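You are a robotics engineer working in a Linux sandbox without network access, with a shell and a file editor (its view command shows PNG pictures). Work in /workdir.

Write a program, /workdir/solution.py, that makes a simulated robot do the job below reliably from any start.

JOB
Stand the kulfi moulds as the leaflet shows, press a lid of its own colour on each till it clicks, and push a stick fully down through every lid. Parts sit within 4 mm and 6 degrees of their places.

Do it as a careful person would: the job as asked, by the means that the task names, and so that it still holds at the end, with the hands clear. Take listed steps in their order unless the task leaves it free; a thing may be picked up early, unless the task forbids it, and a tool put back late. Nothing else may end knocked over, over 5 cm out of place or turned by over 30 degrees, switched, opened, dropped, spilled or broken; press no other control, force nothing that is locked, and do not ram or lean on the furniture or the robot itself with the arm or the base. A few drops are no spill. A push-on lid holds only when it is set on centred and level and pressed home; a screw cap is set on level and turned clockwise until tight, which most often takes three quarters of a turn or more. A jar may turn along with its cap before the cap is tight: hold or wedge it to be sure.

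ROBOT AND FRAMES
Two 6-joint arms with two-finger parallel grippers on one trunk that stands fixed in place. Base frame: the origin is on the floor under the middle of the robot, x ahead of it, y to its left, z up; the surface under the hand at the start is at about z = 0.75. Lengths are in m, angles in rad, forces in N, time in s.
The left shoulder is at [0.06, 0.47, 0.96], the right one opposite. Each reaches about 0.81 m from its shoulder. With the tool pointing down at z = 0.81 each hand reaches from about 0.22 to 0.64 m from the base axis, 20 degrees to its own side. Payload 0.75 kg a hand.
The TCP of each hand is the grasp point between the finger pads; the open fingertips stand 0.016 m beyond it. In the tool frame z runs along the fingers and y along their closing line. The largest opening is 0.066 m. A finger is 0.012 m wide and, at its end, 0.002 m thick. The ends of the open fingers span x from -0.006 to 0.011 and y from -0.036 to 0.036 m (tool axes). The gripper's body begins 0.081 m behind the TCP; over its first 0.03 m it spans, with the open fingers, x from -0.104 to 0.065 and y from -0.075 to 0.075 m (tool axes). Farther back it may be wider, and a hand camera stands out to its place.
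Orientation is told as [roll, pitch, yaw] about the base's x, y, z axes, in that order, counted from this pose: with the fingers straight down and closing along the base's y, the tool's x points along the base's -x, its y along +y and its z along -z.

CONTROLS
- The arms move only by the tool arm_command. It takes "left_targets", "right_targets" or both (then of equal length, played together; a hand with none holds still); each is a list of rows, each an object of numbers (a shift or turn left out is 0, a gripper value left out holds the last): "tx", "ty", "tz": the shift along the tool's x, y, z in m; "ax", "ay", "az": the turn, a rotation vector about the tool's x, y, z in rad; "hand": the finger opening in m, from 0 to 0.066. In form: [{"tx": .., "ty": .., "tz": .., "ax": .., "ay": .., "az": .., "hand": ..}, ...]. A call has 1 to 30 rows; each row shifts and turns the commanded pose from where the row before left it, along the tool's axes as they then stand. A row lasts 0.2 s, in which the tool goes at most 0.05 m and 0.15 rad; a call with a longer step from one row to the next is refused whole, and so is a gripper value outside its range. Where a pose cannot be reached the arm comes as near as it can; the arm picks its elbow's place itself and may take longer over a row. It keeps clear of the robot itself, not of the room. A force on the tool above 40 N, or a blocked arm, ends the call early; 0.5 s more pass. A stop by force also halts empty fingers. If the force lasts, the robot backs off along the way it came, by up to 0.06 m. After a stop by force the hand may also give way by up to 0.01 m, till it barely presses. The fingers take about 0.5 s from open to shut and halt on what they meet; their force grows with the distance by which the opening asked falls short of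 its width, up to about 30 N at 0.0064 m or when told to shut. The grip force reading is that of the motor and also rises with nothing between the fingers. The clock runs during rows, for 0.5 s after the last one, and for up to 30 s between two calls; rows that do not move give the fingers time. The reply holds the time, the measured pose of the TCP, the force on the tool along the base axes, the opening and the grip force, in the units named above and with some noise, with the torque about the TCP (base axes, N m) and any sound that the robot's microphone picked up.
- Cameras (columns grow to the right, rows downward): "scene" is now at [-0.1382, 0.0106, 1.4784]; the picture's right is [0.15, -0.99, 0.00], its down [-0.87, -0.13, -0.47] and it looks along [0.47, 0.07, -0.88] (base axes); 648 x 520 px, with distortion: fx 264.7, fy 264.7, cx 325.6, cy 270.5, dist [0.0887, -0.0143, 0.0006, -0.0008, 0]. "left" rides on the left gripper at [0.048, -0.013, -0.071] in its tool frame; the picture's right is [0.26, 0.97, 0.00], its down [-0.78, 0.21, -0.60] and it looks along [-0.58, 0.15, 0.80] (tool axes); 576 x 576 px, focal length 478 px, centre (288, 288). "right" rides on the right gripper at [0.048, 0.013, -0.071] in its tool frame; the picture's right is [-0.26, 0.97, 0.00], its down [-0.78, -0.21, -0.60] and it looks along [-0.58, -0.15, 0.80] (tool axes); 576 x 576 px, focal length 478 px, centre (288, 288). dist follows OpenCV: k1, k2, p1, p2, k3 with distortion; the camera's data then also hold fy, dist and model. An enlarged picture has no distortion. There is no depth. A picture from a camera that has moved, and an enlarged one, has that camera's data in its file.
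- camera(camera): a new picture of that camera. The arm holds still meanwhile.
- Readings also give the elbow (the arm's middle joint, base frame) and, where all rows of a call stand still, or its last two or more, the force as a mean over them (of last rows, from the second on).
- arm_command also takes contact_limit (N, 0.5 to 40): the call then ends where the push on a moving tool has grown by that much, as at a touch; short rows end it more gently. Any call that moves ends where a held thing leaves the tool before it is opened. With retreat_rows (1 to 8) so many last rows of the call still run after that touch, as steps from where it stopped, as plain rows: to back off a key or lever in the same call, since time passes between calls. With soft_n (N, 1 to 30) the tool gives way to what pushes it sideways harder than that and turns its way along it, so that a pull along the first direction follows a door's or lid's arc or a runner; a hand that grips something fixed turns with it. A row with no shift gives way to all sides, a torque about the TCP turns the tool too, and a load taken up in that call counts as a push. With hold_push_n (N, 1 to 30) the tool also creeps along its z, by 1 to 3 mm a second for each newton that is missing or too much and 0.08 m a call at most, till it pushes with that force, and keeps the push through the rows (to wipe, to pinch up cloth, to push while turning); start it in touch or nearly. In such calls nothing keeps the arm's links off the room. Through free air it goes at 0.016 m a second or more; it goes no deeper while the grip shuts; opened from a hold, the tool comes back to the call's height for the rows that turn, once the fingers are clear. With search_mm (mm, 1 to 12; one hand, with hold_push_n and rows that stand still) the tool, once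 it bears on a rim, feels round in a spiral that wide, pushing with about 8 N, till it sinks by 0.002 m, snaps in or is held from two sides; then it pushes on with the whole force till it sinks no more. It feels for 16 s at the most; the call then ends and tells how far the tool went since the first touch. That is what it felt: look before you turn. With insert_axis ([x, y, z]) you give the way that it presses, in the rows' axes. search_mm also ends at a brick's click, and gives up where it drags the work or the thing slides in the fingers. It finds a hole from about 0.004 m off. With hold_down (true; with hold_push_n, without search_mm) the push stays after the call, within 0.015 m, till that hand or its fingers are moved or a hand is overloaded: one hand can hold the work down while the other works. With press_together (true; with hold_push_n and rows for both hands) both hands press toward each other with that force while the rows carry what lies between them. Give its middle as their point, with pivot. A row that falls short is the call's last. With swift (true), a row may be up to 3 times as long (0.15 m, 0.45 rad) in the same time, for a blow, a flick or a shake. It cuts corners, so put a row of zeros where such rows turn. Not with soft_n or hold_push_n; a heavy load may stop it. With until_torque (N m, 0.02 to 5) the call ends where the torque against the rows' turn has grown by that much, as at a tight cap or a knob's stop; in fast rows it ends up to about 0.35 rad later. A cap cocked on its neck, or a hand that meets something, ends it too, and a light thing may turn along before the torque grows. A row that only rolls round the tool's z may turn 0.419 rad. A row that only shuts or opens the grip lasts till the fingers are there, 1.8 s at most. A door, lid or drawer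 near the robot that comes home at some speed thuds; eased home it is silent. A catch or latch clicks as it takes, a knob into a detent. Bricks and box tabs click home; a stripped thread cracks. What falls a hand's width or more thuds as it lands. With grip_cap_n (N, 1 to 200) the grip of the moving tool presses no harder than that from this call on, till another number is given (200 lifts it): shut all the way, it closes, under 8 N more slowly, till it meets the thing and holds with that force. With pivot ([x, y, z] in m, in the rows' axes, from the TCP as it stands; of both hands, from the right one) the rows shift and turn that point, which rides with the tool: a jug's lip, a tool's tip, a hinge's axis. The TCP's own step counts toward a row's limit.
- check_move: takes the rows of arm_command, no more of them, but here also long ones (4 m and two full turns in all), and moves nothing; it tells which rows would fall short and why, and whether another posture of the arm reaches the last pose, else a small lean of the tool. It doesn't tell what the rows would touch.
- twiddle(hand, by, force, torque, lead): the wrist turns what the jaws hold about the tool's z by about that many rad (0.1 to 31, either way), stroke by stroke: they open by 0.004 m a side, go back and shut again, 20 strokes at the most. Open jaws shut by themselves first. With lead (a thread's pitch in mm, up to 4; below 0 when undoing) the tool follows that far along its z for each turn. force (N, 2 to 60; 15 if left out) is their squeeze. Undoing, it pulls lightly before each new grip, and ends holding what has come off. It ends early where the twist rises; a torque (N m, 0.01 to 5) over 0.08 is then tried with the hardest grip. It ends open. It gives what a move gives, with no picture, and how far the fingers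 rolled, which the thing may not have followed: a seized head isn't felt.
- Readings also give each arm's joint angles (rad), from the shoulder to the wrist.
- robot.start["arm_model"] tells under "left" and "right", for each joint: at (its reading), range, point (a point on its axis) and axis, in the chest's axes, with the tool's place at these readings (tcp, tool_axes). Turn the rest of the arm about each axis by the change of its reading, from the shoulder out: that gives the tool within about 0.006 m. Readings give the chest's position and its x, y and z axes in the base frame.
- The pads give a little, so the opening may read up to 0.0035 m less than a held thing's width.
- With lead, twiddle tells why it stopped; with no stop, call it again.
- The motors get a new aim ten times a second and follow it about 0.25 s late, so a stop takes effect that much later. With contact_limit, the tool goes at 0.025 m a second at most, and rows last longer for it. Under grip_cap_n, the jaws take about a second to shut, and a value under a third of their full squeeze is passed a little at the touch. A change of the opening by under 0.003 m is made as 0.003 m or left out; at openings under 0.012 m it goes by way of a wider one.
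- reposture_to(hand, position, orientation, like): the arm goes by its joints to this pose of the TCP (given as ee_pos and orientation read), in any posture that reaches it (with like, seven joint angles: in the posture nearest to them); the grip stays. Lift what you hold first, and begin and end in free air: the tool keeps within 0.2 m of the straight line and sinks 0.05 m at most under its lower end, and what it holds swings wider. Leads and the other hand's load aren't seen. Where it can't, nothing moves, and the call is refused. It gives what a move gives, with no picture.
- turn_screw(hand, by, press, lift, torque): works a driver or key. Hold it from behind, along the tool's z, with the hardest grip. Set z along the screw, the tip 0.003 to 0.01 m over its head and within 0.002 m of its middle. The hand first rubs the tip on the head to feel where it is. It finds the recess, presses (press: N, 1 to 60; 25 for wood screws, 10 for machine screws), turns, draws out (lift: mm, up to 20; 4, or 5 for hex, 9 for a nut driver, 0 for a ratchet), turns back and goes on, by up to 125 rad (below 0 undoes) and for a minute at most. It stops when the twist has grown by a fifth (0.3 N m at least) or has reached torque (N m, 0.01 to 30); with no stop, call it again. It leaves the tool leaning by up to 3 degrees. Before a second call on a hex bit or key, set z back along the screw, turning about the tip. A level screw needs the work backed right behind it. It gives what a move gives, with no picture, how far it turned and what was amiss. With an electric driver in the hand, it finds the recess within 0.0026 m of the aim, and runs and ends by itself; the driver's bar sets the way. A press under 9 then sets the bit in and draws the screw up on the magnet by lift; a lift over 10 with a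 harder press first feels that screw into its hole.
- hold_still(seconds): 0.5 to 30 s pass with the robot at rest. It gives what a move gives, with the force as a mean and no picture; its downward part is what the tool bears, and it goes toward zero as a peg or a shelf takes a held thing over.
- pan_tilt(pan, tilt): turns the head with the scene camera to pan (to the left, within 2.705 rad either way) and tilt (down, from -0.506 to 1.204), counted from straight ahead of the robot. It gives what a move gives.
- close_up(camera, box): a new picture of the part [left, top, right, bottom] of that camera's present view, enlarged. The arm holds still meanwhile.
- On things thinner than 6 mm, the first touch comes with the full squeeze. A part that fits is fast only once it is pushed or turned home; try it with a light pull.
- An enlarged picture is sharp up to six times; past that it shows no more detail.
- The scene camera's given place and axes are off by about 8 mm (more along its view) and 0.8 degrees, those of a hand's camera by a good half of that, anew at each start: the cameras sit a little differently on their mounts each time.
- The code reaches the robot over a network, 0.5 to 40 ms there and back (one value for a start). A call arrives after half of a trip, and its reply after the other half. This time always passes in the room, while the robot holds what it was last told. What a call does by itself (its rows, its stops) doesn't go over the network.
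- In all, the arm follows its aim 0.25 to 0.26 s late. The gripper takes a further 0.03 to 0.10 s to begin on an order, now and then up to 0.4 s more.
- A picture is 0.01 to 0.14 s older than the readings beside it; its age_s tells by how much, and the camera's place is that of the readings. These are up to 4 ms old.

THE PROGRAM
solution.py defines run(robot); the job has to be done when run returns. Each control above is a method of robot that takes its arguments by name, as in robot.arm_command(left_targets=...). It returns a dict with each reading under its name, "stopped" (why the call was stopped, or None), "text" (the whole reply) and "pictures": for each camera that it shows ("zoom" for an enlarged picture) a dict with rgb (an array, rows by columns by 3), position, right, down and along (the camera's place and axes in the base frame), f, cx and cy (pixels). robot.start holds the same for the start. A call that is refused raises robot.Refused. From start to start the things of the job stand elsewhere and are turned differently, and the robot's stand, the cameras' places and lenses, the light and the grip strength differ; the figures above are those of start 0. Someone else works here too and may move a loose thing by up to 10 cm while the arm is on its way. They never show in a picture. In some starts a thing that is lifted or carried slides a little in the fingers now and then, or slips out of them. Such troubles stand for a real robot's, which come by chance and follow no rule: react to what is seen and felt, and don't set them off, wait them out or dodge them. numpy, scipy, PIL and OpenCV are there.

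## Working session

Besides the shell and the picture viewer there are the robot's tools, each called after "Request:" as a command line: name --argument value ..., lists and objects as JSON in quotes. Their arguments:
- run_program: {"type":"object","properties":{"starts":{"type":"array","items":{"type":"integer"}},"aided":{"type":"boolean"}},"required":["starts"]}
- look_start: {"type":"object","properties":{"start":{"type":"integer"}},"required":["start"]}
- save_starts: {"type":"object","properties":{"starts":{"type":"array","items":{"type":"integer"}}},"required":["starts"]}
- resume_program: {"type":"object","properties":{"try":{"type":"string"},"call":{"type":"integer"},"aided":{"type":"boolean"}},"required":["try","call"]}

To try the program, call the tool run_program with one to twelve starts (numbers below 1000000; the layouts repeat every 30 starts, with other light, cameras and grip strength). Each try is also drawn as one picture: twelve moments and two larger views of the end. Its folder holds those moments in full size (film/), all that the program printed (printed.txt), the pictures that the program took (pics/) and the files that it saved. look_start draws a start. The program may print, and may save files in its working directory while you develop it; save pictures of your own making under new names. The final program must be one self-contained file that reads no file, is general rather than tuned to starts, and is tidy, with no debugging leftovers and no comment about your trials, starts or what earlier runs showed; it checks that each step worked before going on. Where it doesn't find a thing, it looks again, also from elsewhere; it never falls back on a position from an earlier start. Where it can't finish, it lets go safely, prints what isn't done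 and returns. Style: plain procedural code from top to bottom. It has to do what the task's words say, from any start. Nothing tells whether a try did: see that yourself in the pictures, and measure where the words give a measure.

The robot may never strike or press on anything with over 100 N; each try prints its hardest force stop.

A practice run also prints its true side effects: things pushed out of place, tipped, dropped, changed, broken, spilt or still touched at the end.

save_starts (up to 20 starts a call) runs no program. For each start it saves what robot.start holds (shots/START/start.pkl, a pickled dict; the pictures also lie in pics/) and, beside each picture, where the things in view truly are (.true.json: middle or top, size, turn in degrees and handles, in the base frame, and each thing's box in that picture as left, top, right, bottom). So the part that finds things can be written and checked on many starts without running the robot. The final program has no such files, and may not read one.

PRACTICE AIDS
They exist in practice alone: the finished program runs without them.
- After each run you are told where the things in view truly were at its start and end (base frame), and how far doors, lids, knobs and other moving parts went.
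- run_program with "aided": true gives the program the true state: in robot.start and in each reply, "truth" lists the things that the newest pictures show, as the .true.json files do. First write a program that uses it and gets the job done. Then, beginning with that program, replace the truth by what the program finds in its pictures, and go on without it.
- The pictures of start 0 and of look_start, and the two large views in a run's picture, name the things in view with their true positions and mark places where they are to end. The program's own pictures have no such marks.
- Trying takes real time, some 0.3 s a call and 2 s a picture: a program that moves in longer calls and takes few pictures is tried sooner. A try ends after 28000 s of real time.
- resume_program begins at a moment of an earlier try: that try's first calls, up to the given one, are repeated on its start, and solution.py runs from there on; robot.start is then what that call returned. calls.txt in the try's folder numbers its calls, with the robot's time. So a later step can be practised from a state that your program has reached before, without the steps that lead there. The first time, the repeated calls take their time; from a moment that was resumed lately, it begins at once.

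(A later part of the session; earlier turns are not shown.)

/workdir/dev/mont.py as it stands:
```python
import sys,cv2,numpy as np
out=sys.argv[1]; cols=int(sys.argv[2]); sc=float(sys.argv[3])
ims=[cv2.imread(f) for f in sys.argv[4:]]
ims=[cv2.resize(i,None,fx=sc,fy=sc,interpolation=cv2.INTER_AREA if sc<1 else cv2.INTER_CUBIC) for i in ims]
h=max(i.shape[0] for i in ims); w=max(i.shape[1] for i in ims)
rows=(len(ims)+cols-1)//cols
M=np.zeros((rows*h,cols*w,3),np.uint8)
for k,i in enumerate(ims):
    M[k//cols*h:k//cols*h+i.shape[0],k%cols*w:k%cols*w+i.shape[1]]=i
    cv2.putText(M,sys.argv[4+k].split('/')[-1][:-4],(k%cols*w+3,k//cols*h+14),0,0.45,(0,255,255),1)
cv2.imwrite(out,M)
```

Request:
run_program --starts '[90,91,94,98,99,100,101]' --aided true

```text
start 90: the program ran to its end; ended at 1746 s after 862 calls; force stops 0; side effects: kf stick1 is still touched; picture: runs/023_start90/film.png
truly, at the start (base frame, m): green kulfi mould middle [0.475, 0.35, 0.809], turned -90.0 degrees; bamboo stick middle [0.33, -0.085, 0.832], turned -90.0 degrees; green kulfi mould middle [0.395, 0.275, 0.809], turned -90.0 degrees; bamboo stick middle [0.33, -0.125, 0.832], turned -90.0 degrees; yellow kulfi mould middle [0.395, 0.425, 0.809], turned -90.0 degrees; bamboo stick middle [0.33, -0.165, 0.832], turned -90.0 degrees; yellow kulfi mould middle [0.475, 0.275, 0.809], turned -90.0 degrees; bamboo stick middle [0.33, -0.205, 0.832], turned -90.0 degrees; pink kulfi mould middle [0.475, 0.425, 0.809], turned -90.0 degrees; bamboo stick middle [0.33, -0.245, 0.832], turned -90.0 degrees; pink kulfi mould middle [0.395, 0.35, 0.809], turned -90.0 degrees; bamboo stick middle [0.33, -0.285, 0.832], turned -90.0 degrees; green kulfi lid middle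 [0.495, -0.19, 0.769], turned 0.0 degrees; green kulfi lid middle [0.495, -0.272, 0.769], turned 0.0 degrees; yellow kulfi lid middle [0.573, -0.272, 0.769], turned 0.0 degrees; yellow kulfi lid middle [0.417, -0.272, 0.769], turned -90.0 degrees
truly, at the end (base frame, m): green kulfi mould middle [0.423, 0.075, 0.812], turned -92.0 degrees; bamboo stick middle [0.5, 0.075, 0.849], turned -62.0 degrees; green kulfi mould middle [0.501, 0.075, 0.812], turned -74.0 degrees; bamboo stick middle [0.348, 0.491, 1.058], turned -22.0 degrees; yellow kulfi mould middle [0.423, -0.003, 0.812], turned -111.0 degrees; bamboo stick middle [0.33, -0.165, 0.832], turned -90.0 degrees; yellow kulfi mould middle [0.501, -0.003, 0.812], turned -97.0 degrees; bamboo stick middle [0.33, -0.205, 0.832], turned -90.0 degrees; pink kulfi mould middle [0.5, -0.081, 0.812], turned -161.0 degrees; bamboo stick middle [0.33, -0.245, 0.832], turned -90.0 degrees; pink kulfi mould middle [0.423, -0.082, 0.812], turned -88.0 degrees; bamboo stick middle [0.33, -0.285, 0.832], turned -90.0 degrees; green kulfi lid middle [0.501, 0.075, 0.86], turned -42.0 degrees; green kulfi lid middle [0.423, 0.076, 0.861], turned 75.0 degrees; yellow kulfi lid middle [0.501, -0.003, 0.86], turned -6.0 degrees; yellow kulfi lid middle [0.423, -0.003, 0.86], turned -173.0 degrees
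capped

start 91: the program ran to its end; ended at 1681 s after 833 calls; force stops 0; side effects: kf stick4 is still touched; picture: runs/023_start91/film.png
truly, at the start (base frame, m): green kulfi mould middle [0.475, 0.15, 0.809], turned -90.0 degrees; bamboo stick middle [0.33, -0.285, 0.832], turned -90.0 degrees; green kulfi mould middle [0.395, 0.075, 0.809], turned -90.0 degrees; bamboo stick middle [0.33, -0.325, 0.832], turned -90.0 degrees; yellow kulfi mould middle [0.395, 0.225, 0.809], turned -90.0 degrees; bamboo stick middle [0.33, -0.365, 0.832], turned -90.0 degrees; yellow kulfi mould middle [0.475, 0.075, 0.809], turned -90.0 degrees; bamboo stick middle [0.33, -0.405, 0.832], turned -90.0 degrees; pink kulfi mould middle [0.475, 0.225, 0.809], turned -90.0 degrees; bamboo stick middle [0.33, -0.445, 0.832], turned -90.0 degrees; pink kulfi mould middle [0.395, 0.15, 0.809], turned -90.0 degrees; bamboo stick middle [0.33, -0.485, 0.832], turned -90.0 degrees; green kulfi lid middle [0.495, -0.39, 0.769], turned 0.0 degrees; green kulfi lid middle [0.495, -0.472, 0.769], turned 0.0 degrees; yellow kulfi lid middle [0.573, -0.472, 0.769], turned 0.0 degrees; yellow kulfi lid middle [0.417, -0.472, 0.769], turned -90.0 degrees
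truly, at the end (base frame, m): green kulfi mould middle [0.423, -0.124, 0.812], turned -64.0 degrees; bamboo stick middle [0.33, -0.285, 0.832], turned -90.0 degrees; green kulfi mould middle [0.502, -0.124, 0.812], turned -110.0 degrees; bamboo stick middle [0.33, -0.325, 0.832], turned -90.0 degrees; yellow kulfi mould middle [0.422, -0.202, 0.812], turned -118.0 degrees; bamboo stick middle [0.33, -0.365, 0.832], turned -90.0 degrees; yellow kulfi mould middle [0.501, -0.202, 0.812], turned -84.0 degrees; bamboo stick middle [0.33, -0.405, 0.832], turned -90.0 degrees; pink kulfi mould middle [0.423, -0.281, 0.812], turned -120.0 degrees; bamboo stick middle [0.371, -0.478, 1.057], turned -158.0 degrees; pink kulfi mould middle [0.502, -0.28, 0.812], turned -99.0 degrees; bamboo stick middle [0.502, -0.123, 0.849], turned -122.0 degrees; green kulfi lid middle [0.423, -0.124, 0.86], turned 5.0 degrees; green kulfi lid middle [0.502, -0.124, 0.86], turned 9.0 degrees; yellow kulfi lid middle [0.501, -0.202, 0.86], turned 10.0 degrees; yellow kulfi lid middle [0.422, -0.202, 0.86], turned -52.0 degrees
capped

start 94: the program ran to its end; ended at 1437 s after 947 calls; force stops 0; side effects: none; picture: runs/023_start94/film.png
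truly, at the start (base frame, m): green kulfi mould middle [0.575, 0.3, 0.809], turned -90.0 degrees; bamboo stick middle [0.43, -0.135, 0.832], turned -90.0 degrees; green kulfi mould middle [0.495, 0.225, 0.809], turned -90.0 degrees; bamboo stick middle [0.43, -0.175, 0.832], turned -90.0 degrees; yellow kulfi mould middle [0.495, 0.375, 0.809], turned -90.0 degrees; bamboo stick middle [0.43, -0.215, 0.832], turned -90.0 degrees; yellow kulfi mould middle [0.575, 0.225, 0.809], turned -90.0 degrees; bamboo stick middle [0.43, -0.255, 0.832], turned -90.0 degrees; pink kulfi mould middle [0.575, 0.375, 0.809], turned -90.0 degrees; bamboo stick middle [0.43, -0.295, 0.832], turned -90.0 degrees; pink kulfi mould middle [0.495, 0.3, 0.809], turned -90.0 degrees; bamboo stick middle [0.43, -0.335, 0.832], turned -90.0 degrees; green kulfi lid middle [0.595, -0.24, 0.769], turned 0.0 degrees; green kulfi lid middle [0.595, -0.322, 0.769], turned 0.0 degrees; yellow kulfi lid middle [0.673, -0.322, 0.769], turned 0.0 degrees; yellow kulfi lid middle [0.517, -0.322, 0.769], turned -90.0 degrees
truly, at the end (base frame, m): green kulfi mould middle [0.523, 0.025, 0.812], turned -27.0 degrees; bamboo stick middle [0.599, 0.024, 0.849], turned -61.0 degrees; green kulfi mould middle [0.6, 0.024, 0.812], turned -161.0 degrees; bamboo stick middle [0.525, -0.051, 0.849], turned -116.0 degrees; yellow kulfi mould middle [0.524, -0.052, 0.812], turned -98.0 degrees; bamboo stick middle [0.523, -0.13, 0.849], turned -122.0 degrees; yellow kulfi mould middle [0.6, -0.054, 0.812], turned -146.0 degrees; bamboo stick middle [0.602, -0.13, 0.849], turned -125.0 degrees; pink kulfi mould middle [0.602, -0.13, 0.812], turned -150.0 degrees; bamboo stick middle [0.601, -0.055, 0.849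], turned -124.0 degrees; pink kulfi mould middle [0.524, -0.131, 0.812], turned -121.0 degrees; bamboo stick middle [0.524, 0.025, 0.849], turned -114.0 degrees; green kulfi lid middle [0.523, 0.025, 0.86], turned 6.0 degrees; green kulfi lid middle [0.6, 0.024, 0.861], turned -42.0 degrees; yellow kulfi lid middle [0.6, -0.054, 0.861], turned -7.0 degrees; yellow kulfi lid middle [0.524, -0.052, 0.86], turned 166.0 degrees
Not done: the far middle mould is no longer seen as it was left, the near middle mould is no longer seen as it was left

start 98: the program ran to its end; ended at 1165 s after 825 calls; force stops 0; side effects: none; picture: runs/023_start98/film.png
truly, at the start (base frame, m): green kulfi mould middle [0.625, 0.25, 0.809], turned -90.0 degrees; bamboo stick middle [0.48, -0.185, 0.832], turned -90.0 degrees; green kulfi mould middle [0.545, 0.175, 0.809], turned -90.0 degrees; bamboo stick middle [0.48, -0.225, 0.832], turned -90.0 degrees; yellow kulfi mould middle [0.545, 0.325, 0.809], turned -90.0 degrees; bamboo stick middle [0.48, -0.265, 0.832], turned -90.0 degrees; yellow kulfi mould middle [0.625, 0.175, 0.809], turned -90.0 degrees; bamboo stick middle [0.48, -0.305, 0.832], turned -90.0 degrees; pink kulfi mould middle [0.625, 0.325, 0.809], turned -90.0 degrees; bamboo stick middle [0.48, -0.345, 0.832], turned -90.0 degrees; pink kulfi mould middle [0.545, 0.25, 0.809], turned -90.0 degrees; bamboo stick middle [0.48, -0.385, 0.832], turned -90.0 degrees; green kulfi lid middle [0.645, -0.29, 0.769], turned 0.0 degrees; green kulfi lid middle [0.645, -0.372, 0.769], turned 0.0 degrees; yellow kulfi lid middle [0.723, -0.372, 0.769], turned 0.0 degrees; yellow kulfi lid middle [0.567, -0.372, 0.769], turned -90.0 degrees
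truly, at the end (base frame, m): green kulfi mould middle [0.572, -0.025, 0.812], turned -52.0 degrees; bamboo stick middle [0.571, -0.179, 0.849], turned -86.0 degrees; green kulfi mould middle [0.65, -0.025, 0.812], turned -102.0 degrees; bamboo stick middle [0.649, -0.18, 0.849], turned -135.0 degrees; yellow kulfi mould middle [0.574, -0.101, 0.812], turned -104.0 degrees; bamboo stick middle [0.573, -0.101, 0.849], turned -128.0 degrees; yellow kulfi mould middle [0.65, -0.102, 0.812], turned -137.0 degrees; bamboo stick middle [0.65, -0.102, 0.849], turned -139.0 degrees; pink kulfi mould middle [0.65, -0.181, 0.812], turned -154.0 degrees; bamboo stick middle [0.572, -0.025, 0.849], turned -125.0 degrees; pink kulfi mould middle [0.572, -0.18, 0.812], turned -86.0 degrees; bamboo stick middle [0.649, -0.025, 0.849], turned -125.0 degrees; green kulfi lid middle [0.572, -0.025, 0.86], turned 8.0 degrees; green kulfi lid middle [0.65, -0.025, 0.86], turned -50.0 degrees; yellow kulfi lid middle [0.65, -0.102, 0.86], turned -5.0 degrees; yellow kulfi lid middle [0.574, -0.101, 0.86], turned 179.0 degrees
All six moulds stand in the rack with their lids and sticks.

start 99: the program ran to its end; ended at 1175 s after 836 calls; force stops 0; side effects: none; picture: runs/023_start99/film.png
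truly, at the start (base frame, m): green kulfi mould middle [0.625, 0.2, 0.809], turned -90.0 degrees; bamboo stick middle [0.48, -0.235, 0.832], turned -90.0 degrees; green kulfi mould middle [0.545, 0.125, 0.809], turned -90.0 degrees; bamboo stick middle [0.48, -0.275, 0.832], turned -90.0 degrees; yellow kulfi mould middle [0.545, 0.275, 0.809], turned -90.0 degrees; bamboo stick middle [0.48, -0.315, 0.832], turned -90.0 degrees; yellow kulfi mould middle [0.625, 0.125, 0.809], turned -90.0 degrees; bamboo stick middle [0.48, -0.355, 0.832], turned -90.0 degrees; pink kulfi mould middle [0.625, 0.275, 0.809], turned -90.0 degrees; bamboo stick middle [0.48, -0.395, 0.832], turned -90.0 degrees; pink kulfi mould middle [0.545, 0.2, 0.809], turned -90.0 degrees; bamboo stick middle [0.48, -0.435, 0.832], turned -90.0 degrees; green kulfi lid middle [0.645, -0.34, 0.769], turned 0.0 degrees; green kulfi lid middle [0.645, -0.422, 0.769], turned 0.0 degrees; yellow kulfi lid middle [0.723, -0.422, 0.769], turned 0.0 degrees; yellow kulfi lid middle [0.567, -0.422, 0.769], turned -90.0 degrees
truly, at the end (base frame, m): green kulfi mould middle [0.572, -0.076, 0.812], turned -101.0 degrees; bamboo stick middle [0.652, -0.077, 0.849], turned -34.0 degrees; green kulfi mould middle [0.651, -0.076, 0.812], turned -55.0 degrees; bamboo stick middle [0.574, -0.23, 0.849], turned -89.0 degrees; yellow kulfi mould middle [0.652, -0.154, 0.812], turned -106.0 degrees; bamboo stick middle [0.651, -0.231, 0.849], turned -151.0 degrees; yellow kulfi mould middle [0.573, -0.153, 0.812], turned -122.0 degrees; bamboo stick middle [0.573, -0.153, 0.849], turned -125.0 degrees; pink kulfi mould middle [0.652, -0.231, 0.812], turned -137.0 degrees; bamboo stick middle [0.651,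 -0.154, 0.849], turned -133.0 degrees; pink kulfi mould middle [0.573, -0.23, 0.812], turned -144.0 degrees; bamboo stick middle [0.571, -0.076, 0.849], turned -124.0 degrees; green kulfi lid middle [0.651, -0.076, 0.86], turned -32.0 degrees; green kulfi lid middle [0.572, -0.076, 0.86], turned 59.0 degrees; yellow kulfi lid middle [0.652, -0.154, 0.86], turned 1.0 degrees; yellow kulfi lid middle [0.573, -0.153, 0.861], turned -37.0 degrees
All six moulds stand in the rack with their lids and sticks.

start 100: the program ran to its end; ended at 1171 s after 800 calls; force stops 0; side effects: none; picture: runs/023_start100/film.png
truly, at the start (base frame, m): green kulfi mould middle [0.625, 0.3, 0.809], turned -90.0 degrees; bamboo stick middle [0.48, -0.135, 0.832], turned -90.0 degrees; green kulfi mould middle [0.545, 0.225, 0.809], turned -90.0 degrees; bamboo stick middle [0.48, -0.175, 0.832], turned -90.0 degrees; yellow kulfi mould middle [0.545, 0.375, 0.809], turned -90.0 degrees; bamboo stick middle [0.48, -0.215, 0.832], turned -90.0 degrees; yellow kulfi mould middle [0.625, 0.225, 0.809], turned -90.0 degrees; bamboo stick middle [0.48, -0.255, 0.832], turned -90.0 degrees; pink kulfi mould middle [0.625, 0.375, 0.809], turned -90.0 degrees; bamboo stick middle [0.48, -0.295, 0.832], turned -90.0 degrees; pink kulfi mould middle [0.545, 0.3, 0.809], turned -90.0 degrees; bamboo stick middle [0.48, -0.335, 0.832], turned -90.0 degrees; green kulfi lid middle [0.645, -0.24, 0.769], turned 0.0 degrees; green kulfi lid middle [0.645, -0.322, 0.769], turned 0.0 degrees; yellow kulfi lid middle [0.723, -0.322, 0.769], turned 0.0 degrees; yellow kulfi lid middle [0.567, -0.322, 0.769], turned -90.0 degrees
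truly, at the end (base frame, m): green kulfi mould middle [0.573, 0.024, 0.812], turned -128.0 degrees; bamboo stick middle [0.651, 0.025, 0.849], turned -89.0 degrees; green kulfi mould middle [0.652, 0.025, 0.812], turned -176.0 degrees; bamboo stick middle [0.574, 0.024, 0.849], turned -21.0 degrees; yellow kulfi mould middle [0.572, -0.052, 0.812], turned -105.0 degrees; bamboo stick middle [0.652, -0.051, 0.849], turned -33.0 degrees; yellow kulfi mould middle [0.652, -0.052, 0.812], turned -110.0 degrees; bamboo stick middle [0.573, -0.13, 0.849], turned -34.0 degrees; pink kulfi mould middle [0.572, -0.13, 0.812], turned -144.0 degrees; bamboo stick middle [0.651, -0.131, 0.849], turned -129.0 degrees; pink kulfi mould middle [0.651, -0.131, 0.812], turned -129.0 degrees; bamboo stick middle [0.573, -0.052, 0.849], turned -119.0 degrees; green kulfi lid middle [0.573, 0.024, 0.86], turned -25.0 degrees; green kulfi lid middle [0.652, 0.025, 0.86], turned -39.0 degrees; yellow kulfi lid middle [0.652, -0.052, 0.86], turned 0.0 degrees; yellow kulfi lid middle [0.573, -0.052, 0.861], turned -173.0 degrees
All six moulds stand in the rack with their lids and sticks.

start 101: the program ran to its end; ended at 1502 s after 954 calls; force stops 0; side effects: none; picture: runs/023_start101/film.png
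truly, at the start (base frame, m): green kulfi mould middle [0.525, 0.2, 0.809], turned -90.0 degrees; bamboo stick middle [0.38, -0.235, 0.832], turned -90.0 degrees; green kulfi mould middle [0.445, 0.125, 0.809], turned -90.0 degrees; bamboo stick middle [0.38, -0.275, 0.832], turned -90.0 degrees; yellow kulfi mould middle [0.445, 0.275, 0.809], turned -90.0 degrees; bamboo stick middle [0.38, -0.315, 0.832], turned -90.0 degrees; yellow kulfi mould middle [0.525, 0.125, 0.809], turned -90.0 degrees; bamboo stick middle [0.38, -0.355, 0.832], turned -90.0 degrees; pink kulfi mould middle [0.525, 0.275, 0.809], turned -90.0 degrees; bamboo stick middle [0.38, -0.395, 0.832], turned -90.0 degrees; pink kulfi mould middle [0.445, 0.2, 0.809], turned -90.0 degrees; bamboo stick middle [0.38, -0.435, 0.832], turned -90.0 degrees; green kulfi lid middle [0.545, -0.34, 0.769], turned 0.0 degrees; green kulfi lid middle [0.545, -0.422, 0.769], turned 0.0 degrees; yellow kulfi lid middle [0.623, -0.422, 0.769], turned 0.0 degrees; yellow kulfi lid middle [0.467, -0.422, 0.769], turned -90.0 degrees
truly, at the end (base frame, m): green kulfi mould middle [0.473, -0.074, 0.812], turned -41.0 degrees; bamboo stick middle [0.473, -0.23, 0.849], turned -82.0 degrees; green kulfi mould middle [0.55, -0.075, 0.812], turned -77.0 degrees; bamboo stick middle [0.551, -0.23, 0.849], turned -120.0 degrees; yellow kulfi mould middle [0.474, -0.152, 0.812], turned -123.0 degrees; bamboo stick middle [0.474, -0.151, 0.849], turned -121.0 degrees; yellow kulfi mould middle [0.55, -0.152, 0.812], turned -130.0 degrees; bamboo stick middle [0.551, -0.153, 0.849], turned -128.0 degrees; pink kulfi mould middle [0.55, -0.23, 0.812], turned -142.0 degrees; bamboo stick middle [0.472, -0.074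, 0.849], turned -107.0 degrees; pink kulfi mould middle [0.474, -0.23, 0.812], turned -138.0 degrees; bamboo stick middle [0.55, -0.074, 0.849], turned -143.0 degrees; green kulfi lid middle [0.473, -0.074, 0.86], turned -7.0 degrees; green kulfi lid middle [0.55, -0.075, 0.86], turned 2.0 degrees; yellow kulfi lid middle [0.55, -0.152, 0.86], turned 2.0 degrees; yellow kulfi lid middle [0.474, -0.151, 0.861], turned -66.0 degrees
All six moulds stand in the rack with their lids and sticks.
```

```bash
cd /workdir; for s in 90 91 94 98 99 100 101; do echo "== $s"; grep "STEP.*False\|LOST\|SURVEY False\|>>" runs/023_start$s/log.txt | grep -v "heard: snap'\]" | cut -c1-200 | tr '\n' ';' | cut -c1-1500; echo; grep CHECKPOINT runs/023_start$s/log.txt | tail -1; done
```

```text
== 90
[447] STEP stick near left 0 False;[461] SURVEY False [6, 0, 0];[472] SURVEY False [6, 0, 0];[486] SURVEY False [6, 0, 0];[488] STEP stick near left 1 False;[497] SURVEY False [6, 0, 0];[507] SURVEY False [6, 0, 0];[516] SURVEY False [6, 0, 0];[518] STEP stick near left 2 False;[527] SURVEY False [6, 0, 0];[537] SURVEY False [6, 0, 0];[547] SURVEY False [6, 0, 0];[549] STEP stick near left 3 False;[559] SURVEY False [6, 0, 0];[569] SURVEY False [6, 0, 0];[579] SURVEY False [6, 0, 0];[581] STEP stick far middle 0 False;[590] SURVEY False [6, 0, 0];[600] SURVEY False [6, 0, 0];[609] SURVEY False [6, 0, 0];[611] STEP stick far middle 1 False;[622] SURVEY False [6, 0, 0];[632] SURVEY False [6, 0, 0];[642] SURVEY False [6, 0, 0];[644] STEP stick far middle 2 False;[653] SURVEY False [6, 0, 0];[662] SURVEY False [6, 0, 0];[671] SURVEY False [6, 0, 0];[673] STEP stick far middle 3 False;[683] SURVEY False [6, 0, 0];[693] SURVEY False [6, 0, 0];[702] SURVEY False [6, 0, 0];[704] STEP stick near middle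 0 False;[713] SURVEY False [6, 0, 0];[723] SURVEY False [6, 0, 0];[733] SURVEY False [6, 0, 0];[735] STEP stick near middle 1 False;[745] SURVEY False [6, 0, 0];[755] SURVEY False [6, 0, 0];[764] SURVEY False [6, 0, 0];[766] STEP stick near middle 2 False;[777] SURVEY False [6, 0, 0];[786] SURVEY False [6, 0, 0];[795] SURVEY False [6, 0, 0];[797] STEP stick near middle 3 False;[807] SURVEY False [6, 0, 0];[815] SURVEY False [6, 0, 0];[824] SURVEY False [6, 0, 0];[824] STEP stick far rig

[853] CHECKPOINT t=0 wall=5318 cpu=1029
== 91
[431] STEP stick far left 0 False;[482] STEP stick near left 0 False;[495] SURVEY False [6, 0, 0];[506] SURVEY False [6, 0, 0];[518] SURVEY False [6, 0, 0];[520] STEP stick near left 1 False;[530] SURVEY False [6, 0, 0];[538] SURVEY False [6, 0, 0];[548] SURVEY False [6, 0, 0];[550] STEP stick near left 2 False;[560] SURVEY False [6, 0, 0];[572] SURVEY False [6, 0, 0];[582] SURVEY False [6, 0, 0];[584] STEP stick near left 3 False;[596] SURVEY False [6, 0, 0];[607] SURVEY False [6, 0, 0];[618] SURVEY False [6, 0, 0];[620] STEP stick far middle 0 False;[630] SURVEY False [6, 0, 0];[637] SURVEY False [6, 0, 0];[646] SURVEY False [6, 0, 0];[648] STEP stick far middle 1 False;[658] SURVEY False [6, 0, 0];[665] SURVEY False [6, 0, 0];[674] SURVEY False [6, 0, 0];[676] STEP stick far middle 2 False;[685] SURVEY False [6, 0, 0];[692] SURVEY False [6, 0, 0];[701] SURVEY False [6, 0, 0];[703] STEP stick far middle 3 False;[712] SURVEY False [6, 0, 0];[719] SURVEY False [6, 0, 0];[728] SURVEY False [6, 0, 0];[730] STEP stick near middle 0 False;[741] SURVEY False [6, 0, 0];[748] SURVEY False [6, 0, 0];[757] SURVEY False [6, 0, 0];[759] STEP stick near middle 1 False;[769] SURVEY False [6, 0, 0];[776] SURVEY False [6, 0, 0];[785] SURVEY False [6, 0, 0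];[787] STEP stick near middle 2 False;[797] SURVEY False [6, 0, 0];[804] SURVEY False [6, 0, 0];[813] SURVEY False [6, 0, 0];[815] STEP stick near middle 3 False;[825] SURVEY False [6, 0, 0];[832] SURVEY False [6, 0, 0];

[813] CHECKPOINT t=0 wall=5222 cpu=892
== 94
[262] STEP lid far left 0 False;[644] STEP stick near middle 0 False;[658] SURVEY False [6, 0, 1];[670] SURVEY False [6, 0, 0];[681] SURVEY False [6, 0, 1];[683] STEP stick near middle 1 False;[697] SURVEY False [6, 0, 0];[708] SURVEY False [6, 0, 0];[720] SURVEY False [6, 0, 0];[722] STEP stick near middle 2 False;[736] SURVEY False [6, 0, 0];[747] SURVEY False [6, 0, 0];[760] SURVEY False [6, 0, 0];[762] STEP stick near middle 3 False;[776] SURVEY False [6, 0, 0];[787] SURVEY False [6, 0, 0];[799] SURVEY False [6, 0, 0];

[884] CHECKPOINT t=0 wall=4294 cpu=459
== 98
[51]   >> stopped in row 7 (right hand): the held thing left the tool; the commanded pose is now the measured one ['stopped in row 7 (right hand): the held thing left the tool; the commanded pose is n;[51] LOST 0;[51] STEP mould far left 0 False;[769] STEP stick near right 0 False;

[777] CHECKPOINT t=0 wall=3022 cpu=176
== 99
[156]   >> stopped in row 7 (right hand): the held thing left the tool; the commanded pose is now the measured one ['stopped in row 7 (right hand): the held thing left the tool; the commanded pose is ;[156] LOST 0;[156] STEP mould far middle 0 False;[681] STEP stick near middle 0 False;

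[776] CHECKPOINT t=0 wall=3181 cpu=175
== 100
[697] STEP stick near middle 0 False;

[740] CHECKPOINT t=0 wall=3131 cpu=165
== 101
[358] STEP lid near middle 0 False;[666] STEP stick far right 0 False;[677] SURVEY False [6, 0, 2];[689] SURVEY False [6, 0, 2];[698] SURVEY False [6, 0, 2];[708] STEP stick far right 1 False;[718] SURVEY False [6, 0, 2];[729] SURVEY False [6, 0, 3];[739] SURVEY False [6, 0, 2];[792] STEP stick near right 0 False;[804] SURVEY False [6, 0, 1];[819] SURVEY False [6, 0, 1];[832] SURVEY False [6, 0, 0];[840] STEP stick near right 1 False;[850] SURVEY False [6, 0, 0];[858] SURVEY False [6, 0, 0];[869] SURVEY False [6, 0, 0];[871] STEP stick near right 2 False;[880] SURVEY False [6, 0, 0];[888] SURVEY False [6, 0, 0];[899] SURVEY False [6, 0, 0];

[899] CHECKPOINT t=0 wall=4302 cpu=547
```

```bash
cd /workdir && cat dev/seg.sh; dev/seg.sh 023_start90 436 452 | cut -c1-170 | head -50; dev/seg.sh 023_start90 486 488 | cut -c1-170 | tail -8; grep "confirm rack\|refit rack" runs/023_start90/log.txt | cut -c1-100 | head -24
```

```text
#!/bin/bash
# seg.sh RUN FROM TO [pattern to drop]
grep -v "${4:-confirm\|colour\|scan\|CHECKP}" runs/$1/log.txt | awk -F'[][]' -v a=$2 -v b=$3 '$2>=a && $2<=b' | cut -c1-170
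[436] refit rack 950 0.6656 [ 1.4 0.2 -0.0 0.0 0.1 -4.1] [0.2 0.1 0.2]
[437] look l 683 0.6881 [ -0.1  1.0  0.1 -10.6 12.4  2.6] [0.5 0.3 0.3]
[437] refit lid 128 0.9766 [ 0.1 -0.4 -0.0 -0.0 0.0 0.0] [0.2 0.2 0.2]
[437] refit lid 8 0 [0.0 0.0 0.0 0.0 0.0 0.0] [2.0 2.0 1.0]
[437] held True 59 0.7119 [-0.2 0.2 0.0 -2.0 -3.0 2.4] [0.8 0.5 1.3]
[437] held False 35 0.3143 [ 0.2 -0.2 -1.0 -3.3 -5.2 0.7] [0.9 0.6 0.9]
[437] hover 0 True [-2.7 0.3 23.6] grip [-0.5 -0.4 0.5 -4.0 -1.2 -0.9]
[437] TRUTH bamboo stick est-true [10.0 2.8 -0.0] base [13.7 2.4 -2.1] tilt 1 est tilt 0.8443 [0.9, 1.035]
[444] settle True 7 [ 0.3 -1.5 1.3]
[446] look l 595 0.6225 [ 0.6 -0.1 0.1 0.4 6.8 0.9] [0.3 0.2 0.2]
[446] refit lid 117 0.9231 [-0.1 -0.1 -0.0 -0.0 0.0 0.0] [0.2 0.1 0.2]
[446] refit lid 29 0.8621 [ 1.0 -0.2 0.4 0.3 -0.4 -0.0] [0.6 0.4 0.8]
[446] held True 59 0.8814 [-0.0 0.0 0.0 0.1 -0.5 0.7] [0.7 0.5 1.3]
[446] held False 34 0.2059 [ 0.2 -0.2 -1.3 -5.2 -7.9 0.5] [0.8 0.5 0.7]
[446] hover 1 True [-1.0 -0.5 0.8] grip [-0.4 -0.4 0.4 -4.8 -1.5 -1.3]
[446] TRUTH bamboo stick est-true [10.1 3.2 -0.4] base [14.6 2.1 -1.8] tilt 1 est tilt 0.6738 [0.877, 1.012]
[447] lower [ 3.8 -4.5 10.6]
[447] STEP stick near left 0 False
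[486] SURVEY False [6, 0, 0]
[488] refit rack 26 0 [0.0 0.0 0.0 0.0 0.0 0.0] [6.0 6.0 0.2]
[488] STEP stick near left 1 False
[6] confirm rack [482.5 -2.5 759.0] 0.9819 1 [ -7.2  0.7 11.7 -8.8 -19.3  4.3]
[8] confirm rack [474.8 -0.4 759.2] 0.9793 1 [ 0.0 0.0 0.0 -0.0 -0.0 -0.1]
[26] refit rack 349 0.9628 [-0.0 -0.0 0.0 -0.0 -0.1 0.1] [0.2 0.1 0.2]
[52] refit rack 327 0.9327 [ 0.1 -0.0 0.0 -0.0 -0.0 0.1] [0.2 0.1 0.2]
[76] refit rack 516 0.8411 [-0.3 -0.3 -0.0 0.0 -0.1 4.0] [0.2 0.1 0.2]
[99] refit rack 441 0.8891 [ 0.2 0.2 -0.0 -0.0 -0.0 -1.3] [0.2 0.1 0.2]
[150] refit rack 641 0.6693 [-0.3 -0.3 -0.0 -0.0 -0.1 0.6] [0.2 0.1 0.2]
[174] refit rack 507 0.7318 [-0.3 -0.1 -0.0 0.0 -0.0 -3.4] [0.2 0.1 0.2]
[202] refit rack 742 0.7035 [ 0.0 0.1 -0.0 0.1 -0.0 2.5] [0.2 0.1 0.2]
[233] refit rack 514 0.7646 [-0.1 0.1 -0.0 0.0 -0.0 1.2] [0.2 0.1 0.2]
[264] refit rack 881 0.6061 [-0.2 0.1 -0.0 0.1 0.0 -0.7] [0.2 0.1 0.2]
[298] refit rack 621 0.7134 [ 0.3 -0.2 -0.0 -0.0 0.0 -1.2] [0.2 0.1 0.2]
[334] refit rack 936 0.5914 [ 0.3 0.3 -0.0 0.0 -0.0 -1.1] [0.2 0.1 0.2]
[364] refit rack 807 0.632 [ 0.0 -0.1 0.0 0.0 -0.0 0.4] [0.2 0.1 0.2]
[404] refit rack 1008 0.5476 [ 0.5 -0.1 -0.0 -0.0 0.1 4.7] [0.2 0.1 0.2]
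[436] refit rack 950 0.6656 [ 1.4 0.2 -0.0 0.0 0.1 -4.1] [0.2 0.1 0.2]
[452] confirm rack [476.5 -0.5 759.0] 0.5954 1 [-1.4 0.2 -0.0 -0.0 0.0 -0.4]
[452] confirm rack [472.5 -2.5 759.0] 0.5945 1 [ 2.6 2.2 -0.0 -0.0 0.0 0.8]
[453] confirm rack [472.5 -77.5 759.0] 0.3498 0.9991 [ 3.0 -1.0 -0.0 -0.0 0.0 18.2]
[454] confirm rack [472.5 77.5 759.0] 0.3906 1 [ 2.5 0.1 -0.0 -0.0 0.0 -2.1]
[455] confirm rack [397.5 -2.5 759.0] 0.4081 1 [-0.2 1.7 0.0 0.1 -0.0 3.2]
[456] confirm rack [552.5 -2.5 759.0] 0.3819 1 [ 1.4 2.7 -0.0 0.0 -0.0 27.9]
[465] confirm rack [437.5 347.5 759.0] 0.1606 1 [ 2.3 0.7 -0.0 -0.0 -0.0 -2.2]
[466] confirm rack [512.5  2.5 759.0] 0.6525 0.3057 [ 3.9 -0.1 0.0 0.0 -0.0 -3.5]
```

```bash
cd /workdir && for x in "91 418 431" "91 470 482" "94 630 644" "98 750 769" "99 660 681" "100 678 697" "101 650 666" "101 778 792"; do set -- $x; echo "== $1"; dev/seg.sh 023_start$1 $2 $3 | tail -14 | cut -c1-130; done; ls runs/023_start90/d044[6]* runs/023_start90/d0452*
```

```text
== 91
[421] held True 56 0.7857 [-0.0 -0.0 -0.0 0.1 -0.3 -3.5] [0.7 0.3 1.1]
[421] held False 50 0.34 [ 0.1 0.1 0.1 -0.8 1.5 -0.3] [0.9 0.4 0.5]
[421] hover 1 True [-1.5 -0.4 1.9] grip [-1.2 0.4 4.3 -9.7 30.4 3.8]
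[421] TRUTH bamboo stick est-true [-11.8 -11.3 -2.7] base [-10.2 -10.9 -1.1] tilt 2 est tilt 0.1498 [0.881, 1.016]
[428] settle True 7 [0.8 0.2 1.3]
[430] look r 88 0.7841 [ 0.2 0.1 -0.1 0.8 -1.1 0.3] [0.4 0.2 0.5]
[430] refit lid 117 0.9231 [ 0.6 -1.0 -0.0 0.1 0.2 -0.0] [0.2 0.1 0.2]
[430] refit lid 66 0.8182 [-0.5 1.0 -0.2 -0.2 0.2 0.0] [0.3 0.2 0.5]
[430] held True 56 0.6786 [-0.0 -0.0 -0.1 0.3 -0.7 -1.3] [0.7 0.3 1.0]
[430] held False 52 0.5385 [ 1.2 0.7 -1.7 -1.5 2.9 2.6] [0.6 0.2 0.6]
[430] hover 2 True [1.2 0.8 0.0] grip [ -1.6  0.2  6.1 -11.0 31.8  3.1]
[430] TRUTH bamboo stick est-true [-10.8 -10.9 -4.8] base [-10.0 -10.8 -1.4] tilt 2 est tilt 0.07336 [0.88, 1.015]
[431] lower [3.1 3.6 5.7]
[431] STEP stick far left 0 False
== 91
[477] held True 54 0.6296 [ 0.0 0.0 0.0 -0.7 -0.5 -3.5] [0.9 0.5 1.4]
[477] held False 39 0.5385 [-0.2 -0.1 0.4 -0.1 0.4 0.2] [0.9 0.5 1.0]
[477] hover 0 True [ 5.3 -4.3 22.4] grip [ -0.8  0.9  0.2 -14.0 29.6  6.6]
[477] TRUTH bamboo stick est-true [-13.6 -14.1  1.9] base [ -9.3 -11.2 -1.0] tilt 2 est tilt 0.4589 [0.896, 1.031]
[479] settle True 2 [ 0.1 0.1 -0.2]
[481] look r 311 0.6881 [ 0.3 0.1 1.6 -6.8 8.8 8.4] [0.3 0.2 0.3]
[481] refit lid 114 0.9035 [ 0.3 0.0 -0.0 0.1 0.2 -0.0] [0.2 0.1 0.2]
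[481] refit lid 68 0.75 [ 0.1 0.2 -0.3 0.2 0.4 -0.0] [0.3 0.2 0.5]
[481] held True 54 0.6852 [ 0.0 0.0 -0.0 -0.2 -0.7 -1.9] [0.8 0.5 1.0]
[481] held False 41 0.3415 [-0.1 -0.1 0.2 0.2 -0.4 0.3] [0.7 0.4 0.9]
[481] hover 1 True [ 0.1 0.6 -1.7] grip [ -0.8  0.9  0.2 -12.8 29.7  8.2]
[481] TRUTH bamboo stick est-true [-13.7 -13.7  0.4] base [ -8.9 -11.0 -1.3] tilt 3 est tilt 0.7964 [0.873, 1.009]
[482] lower [ 3.7 2.5 10.5]
[482] STEP stick near left 0 False
== 94
[634] held True 52 0.6346 [ 0.1 0.1 -0.1 -0.8 -0.2 -1.5] [0.8 0.4 1.2]
[634] held False 52 0.03846 [ 0.1 0.1 -0.0 -0.9 1.1 -0.2] [0.8 0.4 1.2]
[634] hover 1 True [-2.2 -1.5 -0.8] grip [ -0.5  0.6  0.4 -16.7 29.4  6.3]
[634] TRUTH bamboo stick est-true [ 4.8 12.2 -0.3] base [ 7.9 13.0 0.1] tilt 1 est tilt 0.6893 [0.876, 1.011]
[641] settle True 7 [ 0.4 0.1 -0.3]
[643] look r 416 0.5649 [-0.0 0.4 0.1 0.0 0.7 -0.4] [0.3 0.3 0.2]
[643] refit lid 117 0.9145 [-1.0 0.7 -0.0 0.0 0.2 -0.0] [0.2 0.1 0.2]
[643] refit lid 39 0.7436 [ 1.0 -1.1 0.1 -0.3 -0.0 0.0] [0.6 0.3 0.8]
[643] held True 52 0.7308 [ 0.1 0.1 -0.1 -0.4 -0.1 -2.0] [0.7 0.4 1.2]
[643] held False 51 0.1961 [-0.0 0.0 -1.2 3.5 -7.4 0.3] [0.7 0.4 0.6]
[643] hover 2 True [ 0.1 -0.3 -0.6] grip [ -0.6  0.6  0.6 -15.7 30.0  8.0]
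[643] TRUTH bamboo stick est-true [ 5.1 12.3 0.0] base [ 8.0 12.6 0.2] tilt 2 est tilt 0.05027 [0.876, 1.011]
[644] lower [2.0 2.9 9.0]
[644] STEP stick near middle 0 False
== 98
[764] held True 71 0.8451 [ 0.0 0.0 -0.2 0.2 -1.0 -0.9] [0.5 0.2 1.3]
[764] held False 51 0.3333 [-0.0 -0.0 -0.1 0.3 -0.5 0.2] [0.5 0.3 0.5]
[764] hover 1 True [ 0.7 1.2 -0.1] grip [ 0.1 0.7 0.2 13.8 -9.2 0.0]
[764] TRUTH bamboo stick est-true [ 7.7 -0.4 1.2] base [ 12.4 -75.7 -0.2] tilt 1 est tilt 0.2686 [0.876, 1.011]
[766] settle True 2 [ 0.4 -0.3 0.3]
[768] look r 410 0.6317 [-0.0 -0.1 -0.1 0.6 0.6 0.4] [0.2 0.2 0.3]
[768] refit lid 115 0.8783 [ 1.1 -0.2 0.0 0.1 0.1 -0.0] [0.2 0.1 0.2]
[768] refit lid 59 0.7627 [-1.2 0.2 -0.1 0.2 -0.2 0.0] [0.4 0.2 0.7]
[768] held True 71 0.8451 [ 0.0 0.0 -0.2 0.2 -0.8 -0.3] [0.4 0.2 1.3]
[768] held False 51 0.2157 [ 0.1 0.0 -0.7 1.2 -3.1 0.2] [0.4 0.2 0.5]
[768] hover 2 True [ 0.4 -0.1 0.3] grip [ 0.2  0.7  0.5 14.1 -10.0  0.2]
[768] TRUTH bamboo stick est-true [7.6 0.4 0.5] base [ 12.3 -75.7 -0.3] tilt 1 est tilt 0.1626 [0.876, 1.011]
[769] lower [ 6.6 1.6 11.1]
[769] STEP stick near right 0 False
== 99
[675] held True 65 0.8462 [ 0.0 0.0 -0.1 -0.3 -0.8 -3.4] [0.4 0.1 1.1]
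[675] held False 51 0.4706 [ 0.1 0.5 -0.4 -2.3 -0.4 -1.2] [0.5 0.3 1.0]
[675] hover 1 True [ 1.5 -1.3 -0.6] grip [ -0.9  0.5  0.7 -3.5 -30.8  5.0]
[675] TRUTH bamboo stick est-true [ 4.6 5.2 -0.4] base [ 7.2 5.8 -1.3] tilt 0 est tilt 0.2273 [0.877, 1.012]
[678] settle True 3 [-0.1 -0.5 0.4]
[680] look r 323 0.6068 [0.1 0.3 0.2 1.0 0.2 0.5] [0.2 0.3 0.3]
[680] refit lid 117 0.8974 [ 0.4 -0.6 -0.0 0.1 0.1 -0.0] [0.3 0.1 0.2]
[680] refit lid 28 0.8214 [-0.3 0.6 0.0 0.0 0.0 -0.0] [0.6 0.3 0.9]
[680] held True 65 0.7692 [-0.0 -0.0 -0.0 -0.2 -0.3 -0.5] [0.3 0.1 1.1]
[680] held False 51 0.7255 [ 0.1 0.2 -0.9 -0.1 -2.9 -0.2] [0.4 0.2 0.5]
[680] hover 2 True [ 0.4 -0.1 -0.6] grip [ -0.8  0.5  1.5 -2.7 -33.7  4.8]
[680] TRUTH bamboo stick est-true [ 4.4 6.0 -2.4] base [ 7.3 5.8 -1.3] tilt 0 est tilt 0.3029 [0.878, 1.013]
[681] lower [5.4 2.6 8.2]
[681] STEP stick near middle 0 False
== 100
[684] press 20 [ -5.3 -2.7 -6.0 -22.2 20.7  3.9]
[685] press 28 [-12.7 -7.0 -29.4 -65.9 70.3  7.6]
[688] settle True 1 [-0.4 -0.3 -1.4]
[690] press 5 [-0.5 -1.4 -0.4 -3.6 4.7 -4.0]
[691] press 12 [-1.4 -1.1 -0.9 -9.0 4.2 1.1]
[692] press 20 [ -7.1 -2.2 -11.6 -34.1 31.7  9.5]
[693] press 28 [-12.0 -5.3 -26.0 -61.7 65.7  7.1]
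[697] look r 391 0.4604 [-0.5 -0.6 0.0 -0.2 0.8 3.7] [0.3 0.3 0.2]
[697] look r 387 0.4961 [ -1.6  1.1 -0.6 -8.6 -11.0 -10.4] [0.2 0.2 0.2]
[697] look r 402 0.4677 [ -3.1  4.2 -2.4 -17.3 -29.2 -36.2] [0.2 0.2 0.2]
[697] refit stick 46 0.8913 [ -7.1  0.4  0.7 -22.1 20.6  0.0] [1.3 0.9 0.7]
[697] sits [-7.1 0.4 0.7] 1.73
[697] TRUTH bamboo stick est-true [ 9.8 -15.0  1.2] base None tilt 0 est tilt 1.73 [0.782, 0.917]
[697] STEP stick near middle 0 False
== 101
[662] hover 0 True [ 1.1 -3.8 17.6] grip [-0.1 0.8 0.2 -3.8 -6.6 2.7]
[662] TRUTH bamboo stick est-true [-2.4 12.0 0.7] base [ 4.7 -64.7 -0.4] tilt 0 est tilt 0.4172 [0.893, 1.028]
[663] settle True 1 [-0.2 0.5 0.1]
[665] look r 221 0.4977 [-0.0 -0.4 0.2 1.5 -0.4 1.7] [0.4 0.4 0.3]
[665] look r 221 0.5023 [-0.0 -0.3 0.2 1.3 -0.5 1.5] [0.4 0.4 0.3]
[665] look r 219 0.5251 [ 0.0 -0.9 -0.0 7.2 -1.2 4.2] [0.4 0.4 0.3]
[665] refit lid 117 0.9145 [ 0.3 -0.3 -0.0 0.1 0.0 -0.0] [0.2 0.1 0.2]
[665] refit lid 65 0.8308 [-0.9 0.4 0.5 -0.3 -0.8 0.0] [0.4 0.2 0.6]
[665] held True 67 0.8358 [-0.1 -0.0 -0.2 0.8 -2.0 2.4] [0.5 0.2 1.3]
[665] held False 51 0.2941 [-0.0 0.0 0.2 -0.5 1.1 -0.1] [0.6 0.4 0.5]
[665] hover 1 True [ 0.4 0.7 -0.9] grip [ 0.1 0.8 0.3 -4.4 -8.7 0.3]
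[665] TRUTH bamboo stick est-true [-2.6 12.4 0.7] base [ 4.1 -64.7  0.1] tilt 0 est tilt 0.2417 [0.875, 1.011]
[666] lower [ 5.2 3.7 10.5]
[666] STEP stick far right 0 False
== 101
[787] hover 3 True [1.4 2.4 0.0] grip [-1.4 0.8 0.7 -0.5 38.9 14.1]
[787] TRUTH bamboo stick est-true [ 3.5 13.5 0.0] base [ 6.9 -66.9 -1.5] tilt 1 est tilt 0.1796 [0.876, 1.012]
[789] settle True 2 [-0.2 0.2 -0.1]
[791] look r 377 0.4642 [ 0.2 1.4 -0.1 9.7 -2.8 0.2] [0.4 0.3 0.4]
[791] look r 377 0.4642 [ 0.2 1.4 -0.1 9.7 -2.7 0.2] [0.4 0.3 0.4]
[791] look r 377 0.4815 [ 0.6 1.4 -0.3 10.1 -0.3 0.6] [0.5 0.3 0.4]
[791] refit lid 38 0.8158 [ 1.2 -0.1 0.0 0.0 0.0 -0.0] [0.3 0.3 0.2]
[791] refit lid 36 0.8056 [-0.3 0.2 -0.0 -0.0 -0.0 0.0] [0.4 0.2 0.9]
[791] held True 61 0.7049 [ 0.0 0.0 0.0 0.1 0.4 -1.3] [0.5 0.2 1.0]
[791] held False 50 0.2857 [-0.1 -0.1 1.0 -1.4 4.1 -0.3] [0.7 0.3 0.6]
[791] hover 4 True [-2.2 -2.0 0.1] grip [-1.4 0.8 0.8 -0.5 39.1 15.5]
[791] TRUTH bamboo stick est-true [ 2.9 11.7 0.1] base [ 7.9 -66.9 -1.5] tilt 1 est tilt 0.5145 [0.876, 1.011]
[792] settle True 1 [ 0.1 -0.2 0.1]
[792] STEP stick near right 0 False
runs/023_start90/d0446_75_look.jpg
runs/023_start90/d0446_76_refit.jpg
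runs/023_start90/d0446_77_refit.jpg
runs/023_start90/d0446_78_held.jpg
runs/023_start90/d0446_79_held.jpg
runs/023_start90/d0452_80_confirm.jpg
runs/023_start90/d0452_81_confirm.jpg
```

```bash
cd /workdir && python3 dev/mont.py pics/m1.png 3 0.9 runs/023_start90/d0446* $(ls runs/023_start90/d0452* | head -1)
```

```text
(no output)
```

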